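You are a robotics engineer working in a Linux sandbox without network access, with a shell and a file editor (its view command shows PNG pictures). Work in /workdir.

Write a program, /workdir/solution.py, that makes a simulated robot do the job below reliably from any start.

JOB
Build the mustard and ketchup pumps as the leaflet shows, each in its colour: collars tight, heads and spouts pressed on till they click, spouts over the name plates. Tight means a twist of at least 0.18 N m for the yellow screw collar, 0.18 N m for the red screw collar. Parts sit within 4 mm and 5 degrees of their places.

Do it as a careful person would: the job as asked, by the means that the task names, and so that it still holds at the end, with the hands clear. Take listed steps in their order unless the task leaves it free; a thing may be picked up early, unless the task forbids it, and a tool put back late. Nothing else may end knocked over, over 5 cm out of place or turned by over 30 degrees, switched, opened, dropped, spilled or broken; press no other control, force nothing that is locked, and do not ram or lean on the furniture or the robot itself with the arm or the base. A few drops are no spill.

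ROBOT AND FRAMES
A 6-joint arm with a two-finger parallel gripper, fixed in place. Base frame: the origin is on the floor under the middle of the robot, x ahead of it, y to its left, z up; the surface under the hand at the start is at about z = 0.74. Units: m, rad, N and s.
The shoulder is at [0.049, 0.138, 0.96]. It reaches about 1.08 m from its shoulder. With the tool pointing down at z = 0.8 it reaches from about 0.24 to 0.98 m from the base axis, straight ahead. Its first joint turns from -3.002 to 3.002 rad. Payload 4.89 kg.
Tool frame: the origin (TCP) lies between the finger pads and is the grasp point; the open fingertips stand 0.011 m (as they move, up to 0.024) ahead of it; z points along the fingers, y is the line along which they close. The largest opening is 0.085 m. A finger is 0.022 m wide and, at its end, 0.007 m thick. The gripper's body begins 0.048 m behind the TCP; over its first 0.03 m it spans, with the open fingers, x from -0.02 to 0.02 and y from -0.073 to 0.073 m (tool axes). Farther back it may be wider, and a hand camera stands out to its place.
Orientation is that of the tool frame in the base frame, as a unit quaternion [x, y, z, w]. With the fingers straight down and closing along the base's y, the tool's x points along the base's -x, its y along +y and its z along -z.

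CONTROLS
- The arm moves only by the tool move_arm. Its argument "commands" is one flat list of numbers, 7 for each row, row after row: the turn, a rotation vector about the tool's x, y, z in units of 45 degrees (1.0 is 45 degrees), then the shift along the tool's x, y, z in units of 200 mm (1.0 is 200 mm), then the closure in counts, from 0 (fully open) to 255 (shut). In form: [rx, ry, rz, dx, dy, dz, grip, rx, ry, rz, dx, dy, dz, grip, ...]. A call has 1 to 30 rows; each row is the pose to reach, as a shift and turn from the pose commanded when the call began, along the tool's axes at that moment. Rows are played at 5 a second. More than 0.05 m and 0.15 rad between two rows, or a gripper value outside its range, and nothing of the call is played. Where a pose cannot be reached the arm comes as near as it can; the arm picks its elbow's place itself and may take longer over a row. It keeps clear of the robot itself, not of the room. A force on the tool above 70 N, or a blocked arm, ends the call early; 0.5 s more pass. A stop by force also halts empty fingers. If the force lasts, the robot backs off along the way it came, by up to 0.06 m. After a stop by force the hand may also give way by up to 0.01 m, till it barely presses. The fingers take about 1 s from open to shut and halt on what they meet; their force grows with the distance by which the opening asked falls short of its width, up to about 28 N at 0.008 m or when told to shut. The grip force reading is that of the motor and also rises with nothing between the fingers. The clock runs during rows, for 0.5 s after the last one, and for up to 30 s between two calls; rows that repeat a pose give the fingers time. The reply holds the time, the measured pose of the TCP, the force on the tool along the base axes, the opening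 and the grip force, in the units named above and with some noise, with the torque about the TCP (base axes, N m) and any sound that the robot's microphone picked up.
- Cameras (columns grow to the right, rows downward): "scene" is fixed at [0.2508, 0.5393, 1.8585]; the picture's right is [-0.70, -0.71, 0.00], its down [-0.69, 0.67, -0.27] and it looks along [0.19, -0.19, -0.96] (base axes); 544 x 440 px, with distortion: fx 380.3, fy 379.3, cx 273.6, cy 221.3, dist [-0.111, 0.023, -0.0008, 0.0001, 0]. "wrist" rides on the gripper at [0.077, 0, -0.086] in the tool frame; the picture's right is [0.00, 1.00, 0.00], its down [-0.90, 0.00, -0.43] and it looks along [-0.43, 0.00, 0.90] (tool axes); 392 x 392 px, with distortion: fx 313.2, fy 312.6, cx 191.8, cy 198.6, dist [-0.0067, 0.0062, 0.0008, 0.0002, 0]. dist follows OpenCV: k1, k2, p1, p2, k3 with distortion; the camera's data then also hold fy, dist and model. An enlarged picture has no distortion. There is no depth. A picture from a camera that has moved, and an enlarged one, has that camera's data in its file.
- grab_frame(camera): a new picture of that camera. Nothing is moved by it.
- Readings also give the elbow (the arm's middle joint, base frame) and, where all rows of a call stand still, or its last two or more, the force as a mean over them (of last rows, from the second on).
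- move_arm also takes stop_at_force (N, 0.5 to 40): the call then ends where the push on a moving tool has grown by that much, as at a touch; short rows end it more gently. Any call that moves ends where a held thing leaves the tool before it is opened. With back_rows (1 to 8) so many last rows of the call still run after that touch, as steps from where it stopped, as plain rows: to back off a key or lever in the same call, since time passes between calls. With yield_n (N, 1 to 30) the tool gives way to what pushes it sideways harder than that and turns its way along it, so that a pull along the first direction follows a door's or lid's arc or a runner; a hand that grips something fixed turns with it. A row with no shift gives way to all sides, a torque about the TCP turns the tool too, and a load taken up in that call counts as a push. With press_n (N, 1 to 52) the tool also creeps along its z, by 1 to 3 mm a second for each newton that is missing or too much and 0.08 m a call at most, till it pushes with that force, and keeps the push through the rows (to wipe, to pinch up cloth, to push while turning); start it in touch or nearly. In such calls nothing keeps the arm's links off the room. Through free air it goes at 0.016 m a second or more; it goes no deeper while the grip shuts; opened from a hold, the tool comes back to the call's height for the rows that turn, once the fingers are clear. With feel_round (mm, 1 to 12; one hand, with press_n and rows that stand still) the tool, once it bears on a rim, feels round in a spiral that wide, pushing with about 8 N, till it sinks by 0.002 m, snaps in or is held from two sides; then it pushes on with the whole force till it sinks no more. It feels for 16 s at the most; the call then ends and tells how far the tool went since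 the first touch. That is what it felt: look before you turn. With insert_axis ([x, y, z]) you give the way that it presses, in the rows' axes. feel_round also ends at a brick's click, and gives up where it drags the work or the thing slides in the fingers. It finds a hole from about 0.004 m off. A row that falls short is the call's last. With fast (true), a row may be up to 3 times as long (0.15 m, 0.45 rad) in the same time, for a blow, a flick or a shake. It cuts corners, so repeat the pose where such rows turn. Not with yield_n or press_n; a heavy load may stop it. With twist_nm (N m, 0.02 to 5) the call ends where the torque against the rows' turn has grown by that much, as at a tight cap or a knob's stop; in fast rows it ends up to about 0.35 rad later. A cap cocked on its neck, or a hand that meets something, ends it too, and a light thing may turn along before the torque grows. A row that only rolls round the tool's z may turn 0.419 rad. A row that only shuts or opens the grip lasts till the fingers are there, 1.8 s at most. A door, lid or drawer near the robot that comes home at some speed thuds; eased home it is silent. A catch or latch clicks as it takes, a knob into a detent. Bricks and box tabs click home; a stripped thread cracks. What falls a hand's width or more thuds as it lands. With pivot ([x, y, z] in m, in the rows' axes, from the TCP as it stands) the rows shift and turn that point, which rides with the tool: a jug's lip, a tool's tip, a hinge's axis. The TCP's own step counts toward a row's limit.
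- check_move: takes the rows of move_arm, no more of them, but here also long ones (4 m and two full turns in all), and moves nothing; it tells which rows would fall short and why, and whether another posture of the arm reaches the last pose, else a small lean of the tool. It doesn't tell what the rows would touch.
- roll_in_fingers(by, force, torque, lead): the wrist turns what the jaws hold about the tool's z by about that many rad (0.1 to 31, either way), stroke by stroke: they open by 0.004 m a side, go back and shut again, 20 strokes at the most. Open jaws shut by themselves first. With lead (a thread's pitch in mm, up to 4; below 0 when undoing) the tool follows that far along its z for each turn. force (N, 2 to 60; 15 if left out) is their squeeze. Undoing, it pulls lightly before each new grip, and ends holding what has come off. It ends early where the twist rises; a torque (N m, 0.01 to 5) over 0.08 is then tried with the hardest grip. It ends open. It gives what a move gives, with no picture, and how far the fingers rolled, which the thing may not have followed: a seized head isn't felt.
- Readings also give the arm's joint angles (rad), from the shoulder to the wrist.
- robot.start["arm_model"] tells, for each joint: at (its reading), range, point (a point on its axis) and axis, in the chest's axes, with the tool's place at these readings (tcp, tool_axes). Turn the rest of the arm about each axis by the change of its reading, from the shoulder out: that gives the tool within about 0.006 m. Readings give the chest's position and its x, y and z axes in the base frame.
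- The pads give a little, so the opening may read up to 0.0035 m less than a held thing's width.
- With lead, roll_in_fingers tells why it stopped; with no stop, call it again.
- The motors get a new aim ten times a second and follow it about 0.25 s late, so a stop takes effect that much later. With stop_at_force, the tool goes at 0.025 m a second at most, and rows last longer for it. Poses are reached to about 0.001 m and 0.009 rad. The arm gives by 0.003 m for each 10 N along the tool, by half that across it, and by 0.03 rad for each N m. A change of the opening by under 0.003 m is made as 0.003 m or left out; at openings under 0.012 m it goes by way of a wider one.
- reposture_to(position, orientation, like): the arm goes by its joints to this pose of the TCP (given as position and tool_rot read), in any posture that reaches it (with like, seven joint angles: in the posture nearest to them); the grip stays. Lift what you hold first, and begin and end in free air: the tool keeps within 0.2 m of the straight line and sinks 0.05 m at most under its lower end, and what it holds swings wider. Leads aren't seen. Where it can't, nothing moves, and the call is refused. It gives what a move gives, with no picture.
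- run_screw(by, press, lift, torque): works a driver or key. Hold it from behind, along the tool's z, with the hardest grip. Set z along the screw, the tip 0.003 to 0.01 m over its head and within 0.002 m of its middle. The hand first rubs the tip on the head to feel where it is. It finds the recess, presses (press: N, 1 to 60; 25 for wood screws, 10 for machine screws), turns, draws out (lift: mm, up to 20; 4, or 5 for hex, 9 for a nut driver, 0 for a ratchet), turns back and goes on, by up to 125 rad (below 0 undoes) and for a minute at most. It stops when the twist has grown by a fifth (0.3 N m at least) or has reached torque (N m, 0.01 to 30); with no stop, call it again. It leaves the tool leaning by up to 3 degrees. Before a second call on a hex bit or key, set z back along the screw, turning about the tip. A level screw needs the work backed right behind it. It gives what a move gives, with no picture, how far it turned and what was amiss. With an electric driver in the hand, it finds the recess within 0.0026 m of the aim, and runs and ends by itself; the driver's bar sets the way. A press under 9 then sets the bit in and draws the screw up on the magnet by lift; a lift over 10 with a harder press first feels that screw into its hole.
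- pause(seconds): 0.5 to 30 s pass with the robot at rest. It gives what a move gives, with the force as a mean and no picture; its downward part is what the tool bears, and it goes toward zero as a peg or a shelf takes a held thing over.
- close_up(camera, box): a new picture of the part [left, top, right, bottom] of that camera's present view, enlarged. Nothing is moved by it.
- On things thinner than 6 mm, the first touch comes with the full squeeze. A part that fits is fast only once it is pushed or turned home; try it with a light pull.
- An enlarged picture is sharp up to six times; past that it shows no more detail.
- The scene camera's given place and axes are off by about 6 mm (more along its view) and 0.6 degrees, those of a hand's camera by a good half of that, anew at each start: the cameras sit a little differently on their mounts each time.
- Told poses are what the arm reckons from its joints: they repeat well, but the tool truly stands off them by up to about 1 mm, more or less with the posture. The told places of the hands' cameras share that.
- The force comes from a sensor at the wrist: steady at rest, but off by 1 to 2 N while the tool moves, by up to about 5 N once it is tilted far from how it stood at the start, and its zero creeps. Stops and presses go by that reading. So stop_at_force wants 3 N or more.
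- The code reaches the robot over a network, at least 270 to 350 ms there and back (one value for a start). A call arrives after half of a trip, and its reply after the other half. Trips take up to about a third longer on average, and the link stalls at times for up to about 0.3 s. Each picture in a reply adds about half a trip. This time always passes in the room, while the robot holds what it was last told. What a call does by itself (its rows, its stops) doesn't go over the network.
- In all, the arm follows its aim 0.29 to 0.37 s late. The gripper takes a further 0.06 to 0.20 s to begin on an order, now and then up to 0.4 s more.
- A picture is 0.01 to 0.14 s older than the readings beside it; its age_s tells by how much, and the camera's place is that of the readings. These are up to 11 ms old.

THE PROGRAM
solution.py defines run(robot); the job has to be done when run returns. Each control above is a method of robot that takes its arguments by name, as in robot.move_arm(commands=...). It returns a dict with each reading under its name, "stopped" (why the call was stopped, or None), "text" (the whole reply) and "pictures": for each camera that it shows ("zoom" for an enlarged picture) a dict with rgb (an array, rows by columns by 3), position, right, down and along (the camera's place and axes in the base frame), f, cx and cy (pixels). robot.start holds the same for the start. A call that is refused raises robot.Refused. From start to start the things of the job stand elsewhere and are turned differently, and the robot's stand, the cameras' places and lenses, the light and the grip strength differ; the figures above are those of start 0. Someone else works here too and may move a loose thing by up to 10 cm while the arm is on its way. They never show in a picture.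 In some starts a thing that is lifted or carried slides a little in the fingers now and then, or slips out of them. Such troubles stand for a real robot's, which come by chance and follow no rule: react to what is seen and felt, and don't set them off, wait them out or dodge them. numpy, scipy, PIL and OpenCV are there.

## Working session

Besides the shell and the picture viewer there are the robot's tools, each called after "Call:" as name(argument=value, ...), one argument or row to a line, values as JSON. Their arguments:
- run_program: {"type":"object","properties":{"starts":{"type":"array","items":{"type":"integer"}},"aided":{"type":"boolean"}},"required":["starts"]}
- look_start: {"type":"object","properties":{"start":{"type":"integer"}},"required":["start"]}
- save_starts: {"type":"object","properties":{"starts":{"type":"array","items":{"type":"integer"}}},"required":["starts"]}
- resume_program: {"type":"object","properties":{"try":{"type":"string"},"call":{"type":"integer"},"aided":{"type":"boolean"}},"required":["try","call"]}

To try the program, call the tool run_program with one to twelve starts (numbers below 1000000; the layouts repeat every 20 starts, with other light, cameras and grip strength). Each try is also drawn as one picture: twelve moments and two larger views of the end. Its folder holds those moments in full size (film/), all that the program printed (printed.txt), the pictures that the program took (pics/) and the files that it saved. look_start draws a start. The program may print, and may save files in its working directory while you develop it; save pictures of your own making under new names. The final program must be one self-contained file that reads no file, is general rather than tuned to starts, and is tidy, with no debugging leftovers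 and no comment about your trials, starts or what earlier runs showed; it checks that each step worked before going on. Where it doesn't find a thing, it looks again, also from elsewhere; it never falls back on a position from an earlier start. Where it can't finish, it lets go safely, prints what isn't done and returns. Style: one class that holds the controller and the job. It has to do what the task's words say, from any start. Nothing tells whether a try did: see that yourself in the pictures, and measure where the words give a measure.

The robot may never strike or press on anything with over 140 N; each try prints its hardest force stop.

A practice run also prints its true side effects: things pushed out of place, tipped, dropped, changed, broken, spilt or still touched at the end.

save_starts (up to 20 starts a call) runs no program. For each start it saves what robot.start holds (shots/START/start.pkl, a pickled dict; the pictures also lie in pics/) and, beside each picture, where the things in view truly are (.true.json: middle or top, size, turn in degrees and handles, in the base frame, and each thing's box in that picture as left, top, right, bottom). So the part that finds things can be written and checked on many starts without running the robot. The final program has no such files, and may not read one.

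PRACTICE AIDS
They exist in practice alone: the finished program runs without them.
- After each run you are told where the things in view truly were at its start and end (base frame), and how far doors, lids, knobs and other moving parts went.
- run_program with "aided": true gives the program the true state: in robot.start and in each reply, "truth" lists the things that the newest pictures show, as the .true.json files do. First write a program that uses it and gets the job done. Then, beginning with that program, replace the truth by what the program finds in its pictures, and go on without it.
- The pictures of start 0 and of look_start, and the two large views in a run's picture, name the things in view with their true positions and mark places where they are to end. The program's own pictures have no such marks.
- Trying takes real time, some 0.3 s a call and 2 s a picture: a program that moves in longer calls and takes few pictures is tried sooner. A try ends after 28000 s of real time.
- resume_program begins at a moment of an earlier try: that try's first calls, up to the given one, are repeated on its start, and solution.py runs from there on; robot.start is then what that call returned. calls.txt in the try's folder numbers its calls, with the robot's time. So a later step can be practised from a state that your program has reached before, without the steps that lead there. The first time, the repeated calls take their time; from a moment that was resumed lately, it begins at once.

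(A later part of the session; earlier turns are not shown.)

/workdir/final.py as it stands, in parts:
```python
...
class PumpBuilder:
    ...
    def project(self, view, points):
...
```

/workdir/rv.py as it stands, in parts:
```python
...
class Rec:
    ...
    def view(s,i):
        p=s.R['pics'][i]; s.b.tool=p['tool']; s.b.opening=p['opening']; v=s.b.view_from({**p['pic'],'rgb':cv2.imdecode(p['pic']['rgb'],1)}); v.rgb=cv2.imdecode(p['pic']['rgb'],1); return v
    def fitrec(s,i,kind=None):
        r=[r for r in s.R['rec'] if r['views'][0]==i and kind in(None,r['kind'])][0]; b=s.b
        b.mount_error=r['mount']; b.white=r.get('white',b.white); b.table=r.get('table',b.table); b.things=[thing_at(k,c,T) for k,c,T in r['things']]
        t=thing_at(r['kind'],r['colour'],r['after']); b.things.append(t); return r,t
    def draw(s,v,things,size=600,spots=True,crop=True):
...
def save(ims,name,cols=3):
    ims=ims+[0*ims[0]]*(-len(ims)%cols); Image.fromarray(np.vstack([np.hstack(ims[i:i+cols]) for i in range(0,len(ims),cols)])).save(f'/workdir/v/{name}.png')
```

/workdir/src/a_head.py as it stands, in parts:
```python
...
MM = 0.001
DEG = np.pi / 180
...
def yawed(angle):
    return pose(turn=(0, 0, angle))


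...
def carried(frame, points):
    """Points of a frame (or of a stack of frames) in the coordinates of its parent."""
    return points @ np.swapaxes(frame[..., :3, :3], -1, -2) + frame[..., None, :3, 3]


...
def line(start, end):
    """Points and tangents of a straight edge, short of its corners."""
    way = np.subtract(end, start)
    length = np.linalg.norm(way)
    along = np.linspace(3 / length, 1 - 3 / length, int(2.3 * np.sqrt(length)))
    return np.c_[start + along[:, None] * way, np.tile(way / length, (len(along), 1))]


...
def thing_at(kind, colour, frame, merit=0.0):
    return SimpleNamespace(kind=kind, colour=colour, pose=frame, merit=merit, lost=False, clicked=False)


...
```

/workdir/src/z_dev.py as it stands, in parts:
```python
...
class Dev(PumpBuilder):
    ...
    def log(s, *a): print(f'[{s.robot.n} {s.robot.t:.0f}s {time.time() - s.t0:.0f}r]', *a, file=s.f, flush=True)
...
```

```bash
cd /workdir && grep -h -B3 "slipped out" runs/026_start4/log.txt runs/024_start21/log.txt runs/019_start[01]/log.txt | grep -v Runtime | cut -c1-230; for s in 7 9; do echo == $s; grep -E "NOTE|TROUBLE|hold cost|insert|STEP|thud|set_down|out of reach" runs/026_start$s/log.txt | cut -c1-170 | sed -n '/STEP barrel/,$p' | head -48; done
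```

```text
[122 265s 388r]   fit barrel v30 m=0.65 paint=0.43  d [ 0.74  1.05 -0.04] [-0.01 -0.06  0.  ] truth_err [ 0.21 -0.69  0.46] yaw 0.0 tilt 0.1/0 
[125 271s 391r]   fit barrel v31 m=0.73 paint=0.35  d [0.74 0.29 0.05] [-0.   -0.02  0.  ] truth_err [ 0.93 -0.39  0.51] yaw 0.0 tilt 0.1/0 
[127 275s 395r]    reply move_arm stopped: stopped in row 2: the held thing left the tool; the commande heard: None F [1.4, 0.3, 0.5] p [0.7925, 0.5731, 0.9167] w 0.0 
--
[74 168s 309r]   fit well v22 m=0.71 paint=0.84  d [-0.48  0.68 -0.01] [ 0.02 -0.   -0.36]  
[77 173s 315r]   fit well v23 m=0.74 paint=0.80  d [ 0.02  0.68 -0.02] [-0.02  0.   -0.01]  
[80 180s 323r]    reply move_arm stopped: stopped in row 2: the held thing left the tool; the commande heard: None F [0.0, -0.3, -0.5] p [0.5804, 0.4721, 0.9189] w 0.0385 
--
[98 205s 250r]   fit well v26 m=0.80 paint=0.73  d [ 0.43  0.19 -0.07] [-0.01  0.02 -0.22] truth_err [ 1.32 -0.47  0.43] yaw 0.0 tilt 0.0/0 
[102 212s 256r]   fit well v27 m=0.84 paint=0.58  d [0.48 0.17 0.07] [ 0.   -0.   -0.01] truth_err [ 1.8  -0.3   0.51] yaw 0.0 tilt 0.0/0 
[104 217s 260r]    reply move_arm stopped: stopped in row 2: the held thing left the tool; the commande heard: None F [0.3, -0.2, 0.0] p [0.5254, 0.1595, 0.8793] w 0.0424 
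--
[163 317s 346r]   fit plate v37 m=0.50 paint=0.88  d [1.42 0.49 0.03] [ 0.01  0.05 -0.13] truth_err [ 1.51 -0.24 -0.97] yaw -0.3 tilt 0.0/0 
[167 324s 352r]   fit plate v38 m=0.64 paint=0.82  d [ 0.34 -0.03  0.1 ] [ 0.02  0.11 -0.12] truth_err [ 1.87 -0.28 -0.87] yaw -0.4 tilt 0.2/0 
[169 328s 355r]    reply move_arm stopped: stopped in row 2: the held thing left the tool; the commande heard: None F [0.6, 0.3, -0.3] p [0.4584, -0.1262, 0.813] w 0.0349 
--
[125 251s 301r]   fit plate v30 m=0.67 paint=0.89  d [-0.37  0.49 -0.06] [ 0.03  0.01 -0.04] truth_err [ 0.3   0.27 -1.06] yaw 0.1 tilt 0.0/0 
[129 258s 305r]   fit plate v31 m=0.78 paint=0.91  d [-0.15  0.54  0.07] [ 0.    0.   -0.06] truth_err [ 0.15  0.81 -0.99] yaw 0.0 tilt 0.0/0 
[132 265s 310r]    reply move_arm stopped: stopped in row 5: the held thing left the tool; the commande heard: thud F [0.3, -0.6, 0.5] p [0.4453, 0.4965, 0.9379] w 0.0385 
== 7
[116 243s 364r] STEP barrel yellow
[116 243s 373r]  hold cost 0.11 centre [  0.    0.  113.5] tilt 0 roll -0.10 at [0.798, 0.484, 0.872]
[127 268s 392r] NOTE drop barrel [799.0, 486.0, 785.0]
[128 270s 394r] TROUBLE RuntimeError: the barrel was lost: dropped on purpose
[155 338s 495r] NOTE search_at barrel [0.8  0.49 0.74] True 0.14/0.00 at [798, 486, 800] inc 0 truth_err [-0.43  0.52  0.5 ] yaw -0.0 tilt 0.0/0
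[155 338s 501r]  hold cost 0.17 centre [  0.    0.  113.5] tilt 0 roll -0.62 at [0.798, 0.486, 0.872]
[176 388s 571r]  insert True [0 0] dz 0.3 w 31.6
[180 392s 579r] STEP plunger yellow
[180 392s 584r]  hold cost 1.11 centre [  0.   0. 138.] tilt 10 roll -0.43 at [0.902, 0.353, 0.895]
[190 414s 609r] NOTE drop plunger [902.0, 356.0, 791.0]
[191 416s 611r] TROUBLE RuntimeError: the plunger was lost: dropped on purpose
[220 482s 710r] NOTE search_at plunger [0.9  0.36 0.74] True 201.85/0.61 at [904, 354, 821] inc 0 truth_err [-0.49  0.97 -1.  ] yaw -0.0 tilt 0.2/0
[220 482s 715r]  hold cost 1.17 centre [  0.   0. 138.] tilt 10 roll -0.70 at [0.903, 0.353, 0.895]
[240 529s 777r]  insert True [0 0] dz -0.0 w 10.0
[244 533s 783r] STEP collar yellow
[244 533s 786r]  hold cost 0.45 centre [ 0.  0. 13.] tilt 0 roll -0.67 at [0.68, 0.391, 0.773]
[256 557s 810r] NOTE drop collar [666.0, 430.0, 794.0]
[257 558s 812r] TROUBLE RuntimeError: the collar was lost: dropped on purpose
[277 609s 870r] NOTE search_at collar [0.67 0.43 0.74] True 0.34/0.00 at [667, 431, 752] inc 0 truth_err [0.21 1.01 0.  ] yaw 0.0 tilt 0.0/0
[277 609s 872r]  hold cost 0.50 centre [ 0.  0. 13.] tilt 0 roll -0.61 at [0.667, 0.431, 0.773]
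[297 650s 919r]  insert True [0 0] dz 0.4 w 44.4
[311 735s 1023r] STEP head yellow
[311 735s 1026r]  hold cost 0.39 centre [ 0.  0. 18.] tilt 0 roll 0.21 at [0.73, 0.494, 0.777]
[323 758s 1048r] NOTE drop head [674.0, 511.0, 839.0]
[324 760s 1051r]    reply move_arm stopped:  heard: thud F [0.9, -0.6, -0.1] p [0.676, 0.5119, 0.8761] w 0.0604 
[324 760s 1051r] TROUBLE RuntimeError: the head was lost: dropped on purpose
[344 807s 1108r] NOTE search_at head [0.67 0.51 0.74] True 0.31/0.00 at [617, 339, 754] inc 180 truth_err [-0.8   0.44  1.13] yaw 0.0 tilt 179.7/180
[344 807s 1116r] NOTE shift head
[344 807s 1140r]  hold cost 3.82 centre [0. 0. 6.] tilt 45 roll -0.18 at [0.605, 0.332, 0.775]
[357 853s 1184r]  set_down [0.63 0.29 0.75]
[381 917s 1266r] NOTE search_at head [0.62 0.3  0.74] True 0.31/0.00 at [619, 299, 756] inc 64 truth_err [0.06 0.45 1.49] yaw 0.0 tilt 63.9/64
[381 917s 1267r]  hold cost 1.50 centre [ 0.  0. 18.] tilt 29 roll -1.63 at [0.612, 0.311, 0.775]
[401 954s 1318r]  insert True [0 0] dz 0.6 w 34.3
[405 958s 1323r] STEP spout yellow
[405 958s 1325r]  hold cost 2.00 centre [ 0.  0. 41.] tilt 15 roll 0.48 at [0.908, 0.434, 0.806]
[417 980s 1349r] NOTE drop spout [880.0, 395.0, 808.0]
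[418 982s 1351r] TROUBLE RuntimeError: the spout was lost: dropped on purpose
[442 1049s 1492r] NOTE search_at spout [0.86 0.4  0.74] True 100.94/0.66 at [831, 419, 754] inc 88 truth_err [-0.17  1.72  7.12] yaw -171.5 tilt 88.4/90
[442 1049s 1492r] NOTE shift spout
[442 1049s 1511r] TROUBLE RuntimeError: the spout cannot be reached
[443 1074s 1527r] NOTE shift spout
[443 1074s 1544r] TROUBLE RuntimeError: the spout cannot be reached
[444 1092s 1559r] NOTE shift spout
[444 1092s 1584r] TROUBLE RuntimeError: the spout cannot be reached
[445 1112s 1595r]    reply move_arm stopped:  heard: None F [1.2, 1.1, 0.4] p [0.8505, 0.3295, 1.0601] w 0.0435 ['out of reach, approached as far as the arm can: row 1 (r
[446 1114s 1597r]    reply move_arm stopped:  heard: None F [0.8, 0.6, -0.1] p [0.849, 0.3274, 1.068] w 0.0435 ['out of reach, approached as far as the arm can: row 1 (ro
[447 1115s 1598r]    reply move_arm stopped:  heard: None F [0.7, 0.4, 0.1] p [0.8471, 0.3269, 1.0757] w 0.0435 ['out of reach, approached as far as the arm can: row 1 (r
[448 1116s 1599r]    reply move_arm stopped:  heard: None F [0.9, 0.6, -0.1] p [0.8453, 0.3252, 1.0827] w 0.0435 ['out of reach, approached as far as the arm can: row 1 (
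== 9
[117 247s 364r] STEP barrel red
[117 247s 378r]  hold cost 0.11 centre [  0.    0.  113.5] tilt 0 roll -0.07 at [0.898, 0.073, 0.872]
[127 274s 397r] NOTE drop barrel [898.0, 74.0, 784.0]
[128 275s 400r] TROUBLE RuntimeError: the barrel was lost: dropped on purpose
[153 344s 515r] NOTE search_at barrel [0.9  0.07 0.74] True 0.32/0.00 at [898, 75, 800] inc 0 truth_err [0.65 0.79 0.5 ] yaw 0.0 tilt 0.0/0
[153 344s 525r]  hold cost 0.17 centre [  0.    0.  113.5] tilt 0 roll -0.59 at [0.898, 0.075, 0.872]
[172 393s 593r]  insert True [0 0] dz 0.0 w 31.9
[176 397s 600r] STEP plunger red
[176 397s 610r]  hold cost 1.01 centre [  0.   0. 138.] tilt 0 roll -0.52 at [0.811, -0.173, 0.895]
[187 425s 643r] NOTE drop plunger [820.0, -159.0, 812.0]
[188 427s 646r] TROUBLE RuntimeError: the plunger was lost: dropped on purpose
[207 482s 735r] NOTE search_at plunger [ 0.81 -0.16  0.74] True 223.58/0.65 at [814, -159, 850] inc 0 truth_err [ 0.15  0.47 -0.09] yaw 0.0 tilt 0.3/0
[207 482s 744r]  hold cost 1.07 centre [  0.   0. 138.] tilt 0 roll -0.64 at [0.814, -0.158, 0.924]
[225 526s 797r]  insert True [0 0] dz 0.6 w 10.1
[229 530s 803r] STEP collar red
[229 530s 805r]  hold cost 0.45 centre [ 0.  0. 13.] tilt 0 roll -0.52 at [0.694, -0.032, 0.773]
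[241 552s 826r] NOTE drop collar [724.0, -68.0, 843.0]
[242 554s 827r]    reply move_arm stopped:  heard: thud F [-1.5, 0.1, 0.2] p [0.7282, -0.0676, 0.8753] w 0.0693 
[242 554s 827r] TROUBLE RuntimeError: the collar was lost: dropped on purpose
[262 614s 910r] NOTE search_at collar [ 0.73 -0.07  0.74] True 0.47/0.00 at [720, -70, 752] inc 0 truth_err [-0.01  0.91  0.  ] yaw -0.0 tilt 0.0/0
[262 614s 913r]  hold cost 0.50 centre [ 0.  0. 13.] tilt 0 roll -0.62 at [0.72, -0.07, 0.773]
[282 658s 957r]  insert True [0 0] dz 0.2 w 43.7
[296 739s 1068r] STEP head red
[296 739s 1072r]  hold cost 0.67 centre [ 0.  0. 18.] tilt 10 roll -1.57 at [0.764, -0.005, 0.777]
[308 763s 1093r] NOTE drop head [805.0, -45.0, 835.0]
[309 765s 1095r] TROUBLE RuntimeError: the head was lost: dropped on purpose
[329 827s 1186r] NOTE search_at head [ 0.8  -0.05  0.74] True 0.48/0.00 at [765, -13, 754] inc 180 truth_err [0.04 0.6  1.09] yaw 0.0 tilt 179.7/180
[329 827s 1189r] NOTE shift head
[329 827s 1193r]  hold cost 4.42 centre [0. 0. 6.] tilt 45 roll -0.59 at [0.752, -0.018, 0.775]
[340 856s 1213r] TROUBLE RuntimeError: the fingers did not close on the head
[360 917s 1302r] NOTE search_at head [ 0.76 -0.01  0.74] True 0.48/0.00 at [765, -12, 754] inc 180 truth_err [-0.05  0.24  0.61] yaw 0.0 tilt 179.7/180
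[360 917s 1306r] NOTE shift head
[360 917s 1310r]  hold cost 5.08 centre [0. 0. 6.] tilt 45 roll -0.79 at [0.753, -0.019, 0.775]
[371 948s 1336r] TROUBLE RuntimeError: the fingers did not close on the head
[391 1010s 1437r] NOTE search_at head [ 0.76 -0.01  0.74] True 0.48/0.00 at [764, -11, 754] inc 180 truth_err [-0.51  0.21  0.97] yaw -0.0 tilt 179.5/180
[391 1010s 1443r] NOTE shift head
[391 1010s 1452r]  hold cost 4.97 centre [0. 0. 6.] tilt 45 roll -0.78 at [0.752, -0.018, 0.775]
[402 1043s 1483r] TROUBLE RuntimeError: the fingers did not close on the head
[422 1101s 1565r] NOTE search_at head [ 0.76 -0.01  0.74] True 0.48/0.00 at [764, -10, 754] inc 180 truth_err [0.12 0.28 0.63] yaw -0.0 tilt 179.7/180
[422 1101s 1570r] NOTE shift head
[422 1101s 1578r]  hold cost 4.93 centre [0. 0. 6.] tilt 45 roll -0.78 at [0.752, -0.017, 0.775]
[433 1131s 1606r] TROUBLE RuntimeError: the fingers did not close on the head
[453 1193s 1695r] NOTE search_at head [ 0.76 -0.01  0.74] True 0.48/0.00 at [764, -9, 754] inc 180 truth_err [-0.24  1.03  0.78] yaw -0.0 tilt 179.7/180
[453 1193s 1699r] NOTE shift head
[453 1193s 1704r]  hold cost 4.86 centre [0. 0. 6.] tilt 45 roll -0.78 at [0.752, -0.016, 0.775]
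[464 1224s 1725r] TROUBLE RuntimeError: the fingers did not close on the head
[484 1280s 1791r] NOTE search_at head [ 0.76 -0.01  0.74] True 0.48/0.00 at [763, -7, 754] inc 180 truth_err [0.38 1.15 0.8 ] yaw -0.0 tilt 179.7/180
[484 1280s 1795r] NOTE shift head
```

```bash
cd /workdir && grep -A9 -m1 "NOTE shift head" runs/026_start9/log.txt | cut -c1-220; grep -A12 -m1 "NOTE shift collar" runs/026_start28/log.txt | cut -c1-220; grep -B3 -m1 "NOTE search_at spout" runs/026_start7/log.txt | cut -c1-300; cat > t17.py <<'E'
from rv import *
import re
ims=[]
def add(run,i,kind,crop=True):
    R=Rec(run); r,t=R.fitrec(i,kind); ims.append(R.draw(R.view(i),[t],390,spots=False,crop=crop)); return R
L=open('runs/026_start9/log.txt').read().split('NOTE shift head')[1]; vs=[int(x) for x in re.findall(r'fit head v(\d+)',L)]
for i in vs[:2]: add('026_start9',i,'head',i==vs[0])
L=open('runs/026_start28/log.txt').read().split('NOTE shift collar')[1]; vs=[int(x) for x in re.findall(r'fit collar v(\d+)',L)]
for i in vs[1:3]: add('026_start28',i,'collar',False)
R=Rec('026_start7'); r=[r for r in R.R['rec'] if 'search' in r and r['kind']=='spout'][0]; R.b.mount_error=r['mount']; R.b.things=[thing_at(k,c,T) for k,c,T in r['things']]; t=thing_at('spout','yellow',r['after'])
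for i in r['views'][:1]+r['views'][-3:]: ims.append(R.draw(R.view(i),[t],390,spots=False,crop=i!=r['views'][0]))
save(ims,'a',4)
E
python3 t17.py
```

```text
[329 827s 1189r] NOTE shift head
[329 827s 1193r]  hold cost 4.42 centre [0. 0. 6.] tilt 45 roll -0.59 at [0.752, -0.018, 0.775]
[335 846s 1206r]   fit head v75 m=0.69 paint=0.94  d [-0.83 -0.39 -0.17] [-0.01 -0.08 -0.  ] truth_err [-0.8   0.21  0.92] yaw -0.0 tilt 179.7/180 
[338 852s 1211r]   fit head v76 m=0.84 paint=0.86  d [0.65 0.63 0.14] [-0.04  0.06  0.  ] truth_err [-0.15  0.84  1.06] yaw 0.0 tilt 179.8/180 
[340 856s 1213r] TROUBLE RuntimeError: the fingers did not close on the head
[351 874s 1261r]  weigh 25 head v77 268.07/0.71 at [765, -12, 753] inc 180; 189.83/0.61 at [765, -13, 752] inc 168; 103.53/0.85 at [765, -12, 742] inc 7; 100.63/0.50 at [705, 96, 789] inc 89 truth_err [-0.01 -0.26 -0.23]
[360 917s 1302r]  weigh 6 head v80 233.59/0.66 at [765, -12, 754] inc 180; 56.08/0.50 at [765, -12, 743] inc 1; 45.25/0.30 at [764, -13, 752] inc 166; 39.67/0.31 at [762, -12, 754] inc 142 truth_err [-0.05  0.24  0.61] y
[360 917s 1302r] NOTE search_at head [ 0.76 -0.01  0.74] True 0.48/0.00 at [765, -12, 754] inc 180 truth_err [-0.05  0.24  0.61] yaw 0.0 tilt 179.7/180
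[360 917s 1306r] NOTE shift head
[360 917s 1310r]  hold cost 5.08 centre [0. 0. 6.] tilt 45 roll -0.79 at [0.753, -0.019, 0.775]
[285 630s 924r] NOTE shift collar
[285 630s 930r]  hold cost 3.29 centre [ 0.  0. 13.] tilt 44 roll -0.04 at [0.585, 0.431, 0.766]
[291 651s 944r]   fit collar v65 m=0.73 paint=0.91  d [ 0.09  0.04 -0.09] [ 0.4  -0.44 -0.01] truth_err [1.66 0.09 0.55] yaw -0.0 tilt 179.5/180 
[294 656s 947r]   fit collar v66 m=0.73 paint=0.83  d [-0.36  0.05  0.32] [ 0.2  -0.22 -0.01] truth_err [1.29 0.14 0.87] yaw -0.0 tilt 179.8/180 
[298 662s 956r]   fit collar v67 m=0.81 paint=0.82 hand d [-0.35  0.08 -1.18] [ 0.01 -0.67 -0.05] truth_err [ 0.28 -0.16  1.44] yaw -0.0 tilt 179.8/180 
[298 662s 956r]  set_down [0.51 0.49 0.76]
[300 671s 968r]    reply move_arm stopped: stopped in row 11: the force on the tool changed by as much  heard: None F [2.5, -1.1, -1.0] p [0.5075, 0.4865, 0.7711] w 0.0428 
[312 692s 1003r]  weigh 18 collar v68 240.50/0.68 at [478, 538, 751] inc 179; 201.24/0.49 at [479, 538, 756] inc 5; 141.40/0.49 at [479, 537, 757] inc 164; 118.65/0.40 at [478, 540, 758] inc 22 truth_err [ 1.22  0.29 -1.
[321 724s 1033r]  weigh 6 collar v71 230.31/0.64 at [478, 538, 752] inc 179; 150.90/0.41 at [478, 538, 754] inc 1; 41.63/0.28 at [478, 540, 754] inc 18; 10.76/0.24 at [478, 537, 756] inc 107 truth_err [0.92 0.33 0.18] ya
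[321 724s 1033r] NOTE search_at collar [0.5  0.5  0.74] True 0.38/0.00 at [478, 538, 752] inc 179 truth_err [0.92 0.33 0.18] yaw -0.0 tilt 179.0/180
[321 724s 1035r] NOTE shift collar
[321 724s 1044r]  hold cost 3.40 centre [ 0.  0. 13.] tilt 44 roll -0.07 at [0.468, 0.529, 0.766]
[327 748s 1063r]   fit collar v74 m=0.69 paint=0.90  d [0.3  0.25 0.02] [ 0.43 -0.42 -0.01] truth_err [1.21 0.58 0.2 ] yaw 0.0 tilt 179.6/180 
[418 982s 1351r] TROUBLE RuntimeError: the spout was lost: dropped on purpose
[432 1004s 1448r]  weigh 31 spout v90 129.92/0.52 at [831, 417, 755] inc 83; 119.75/0.50 at [850, 405, 775] inc 86; 113.05/0.48 at [870, 389, 752] inc 84; 81.68/0.42 at [830, 417, 749] inc 100 truth_err [-0.3   0.23  8.15] yaw -136.8 tilt 83.4/90
[442 1049s 1492r]  weigh 6 spout v93 146.91/0.57 at [831, 419, 754] inc 88; 141.58/0.56 at [869, 390, 751] inc 89; 140.09/0.55 at [849, 406, 774] inc 88; 14.62/0.24 at [826, 417, 759] inc 113 truth_err [-0.17  1.72  7.12] yaw -171.5 tilt 88.4/90
[442 1049s 1492r] NOTE search_at spout [0.86 0.4  0.74] True 100.94/0.66 at [831, 419, 754] inc 88 truth_err [-0.17  1.72  7.12] yaw -171.5 tilt 88.4/90
```

View /workdir/v/a.png

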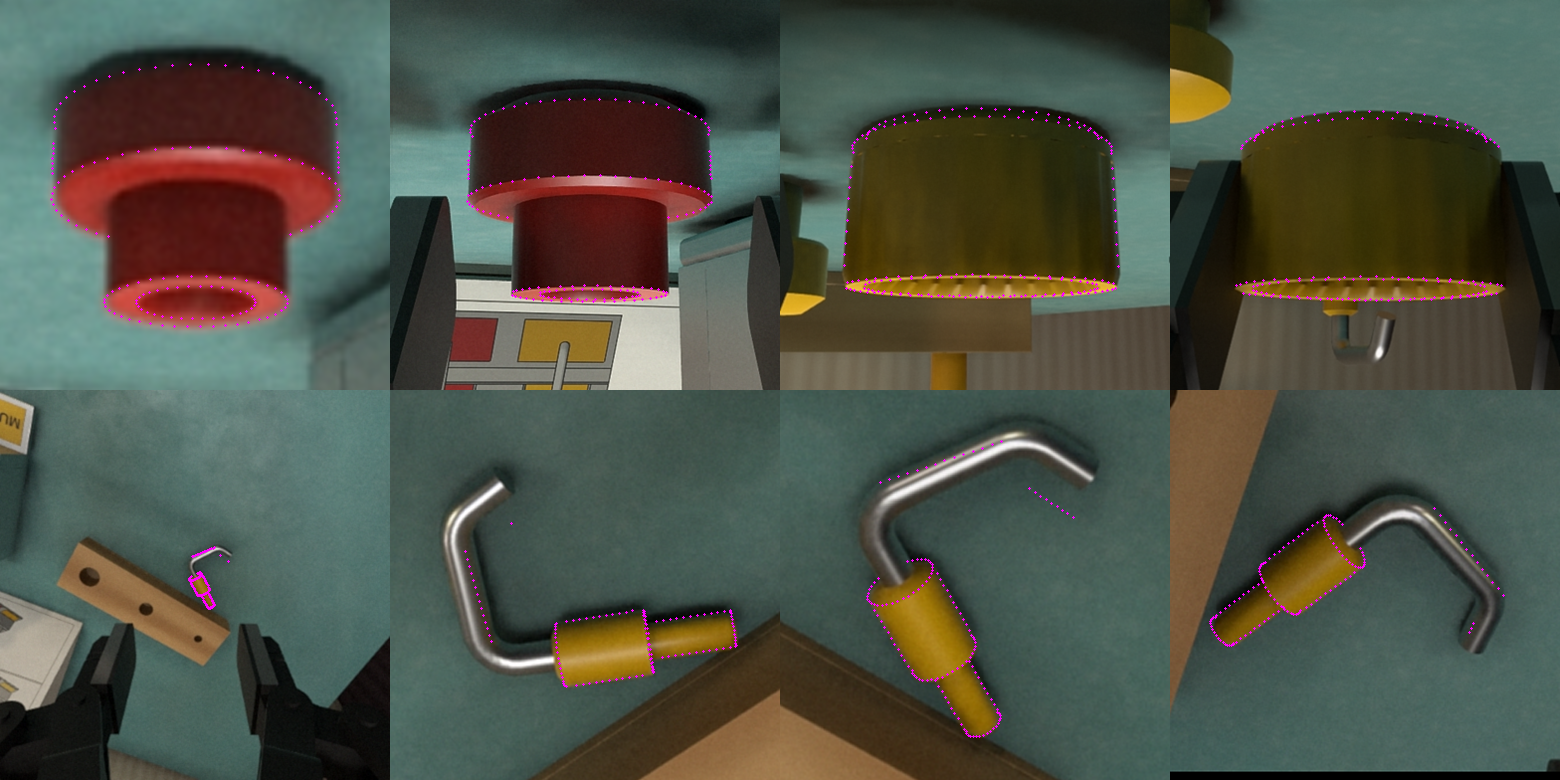

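```bash
cd /workdir && cat > t21.py <<'E'
from rv import *
R=Rec('026_start7'); r=[r for r in R.R['rec'] if 'search' in r and r['kind']=='spout'][0]; b=R.b; b.mount_error=r['mount']; b.white=r['white']; b.things=[thing_at(k,c,T) for k,c,T in r['things']]
V=[R.view(i) for i in r['views'][-3:]]
# rectify the pictures onto the spout's own plane (nose resting on the table)
T=r['after'].copy(); best=None
for s in np.arange(-40,40,.5):
    U=T@yawed(s*DEG); z=carried(U,np.array([[0,-.05,.06]]))[0,2]
    if best is None or abs(z-.7443)<best[0]: best=(abs(z-.7443),U,s)
U=best[1]; print(best[2],carried(U,np.array([[0,0,0],[0,0,.072]])))
y,z=np.meshgrid(np.arange(15,-70,-1/6),np.arange(85,-5,-1/6)); P=carried(U,np.c_[0*y.ravel(),y.ravel(),z.ravel()]*MM).reshape(*y.shape,3)
ims=[]
for v in V:
    im=cv2.remap(v.rgb,b.project(v,P),None,cv2.INTER_CUBIC)
    for k in range(-60,20,10): cv2.line(im,((15-k)*6,0),((15-k)*6,999),(255,255,255) if k==0 else (0,0,200),1)
    for k in range(0,90,10): cv2.line(im,(0,(85-k)*6),(999,(85-k)*6),(255,255,255) if k in(0,50) else (0,0,200),1)
    ims.append(im)
save(ims,'a',3)
E
python3 t21.py
```

```text
17.5 [[0.87 0.43 0.75]
 [0.83 0.38 0.75]]
```

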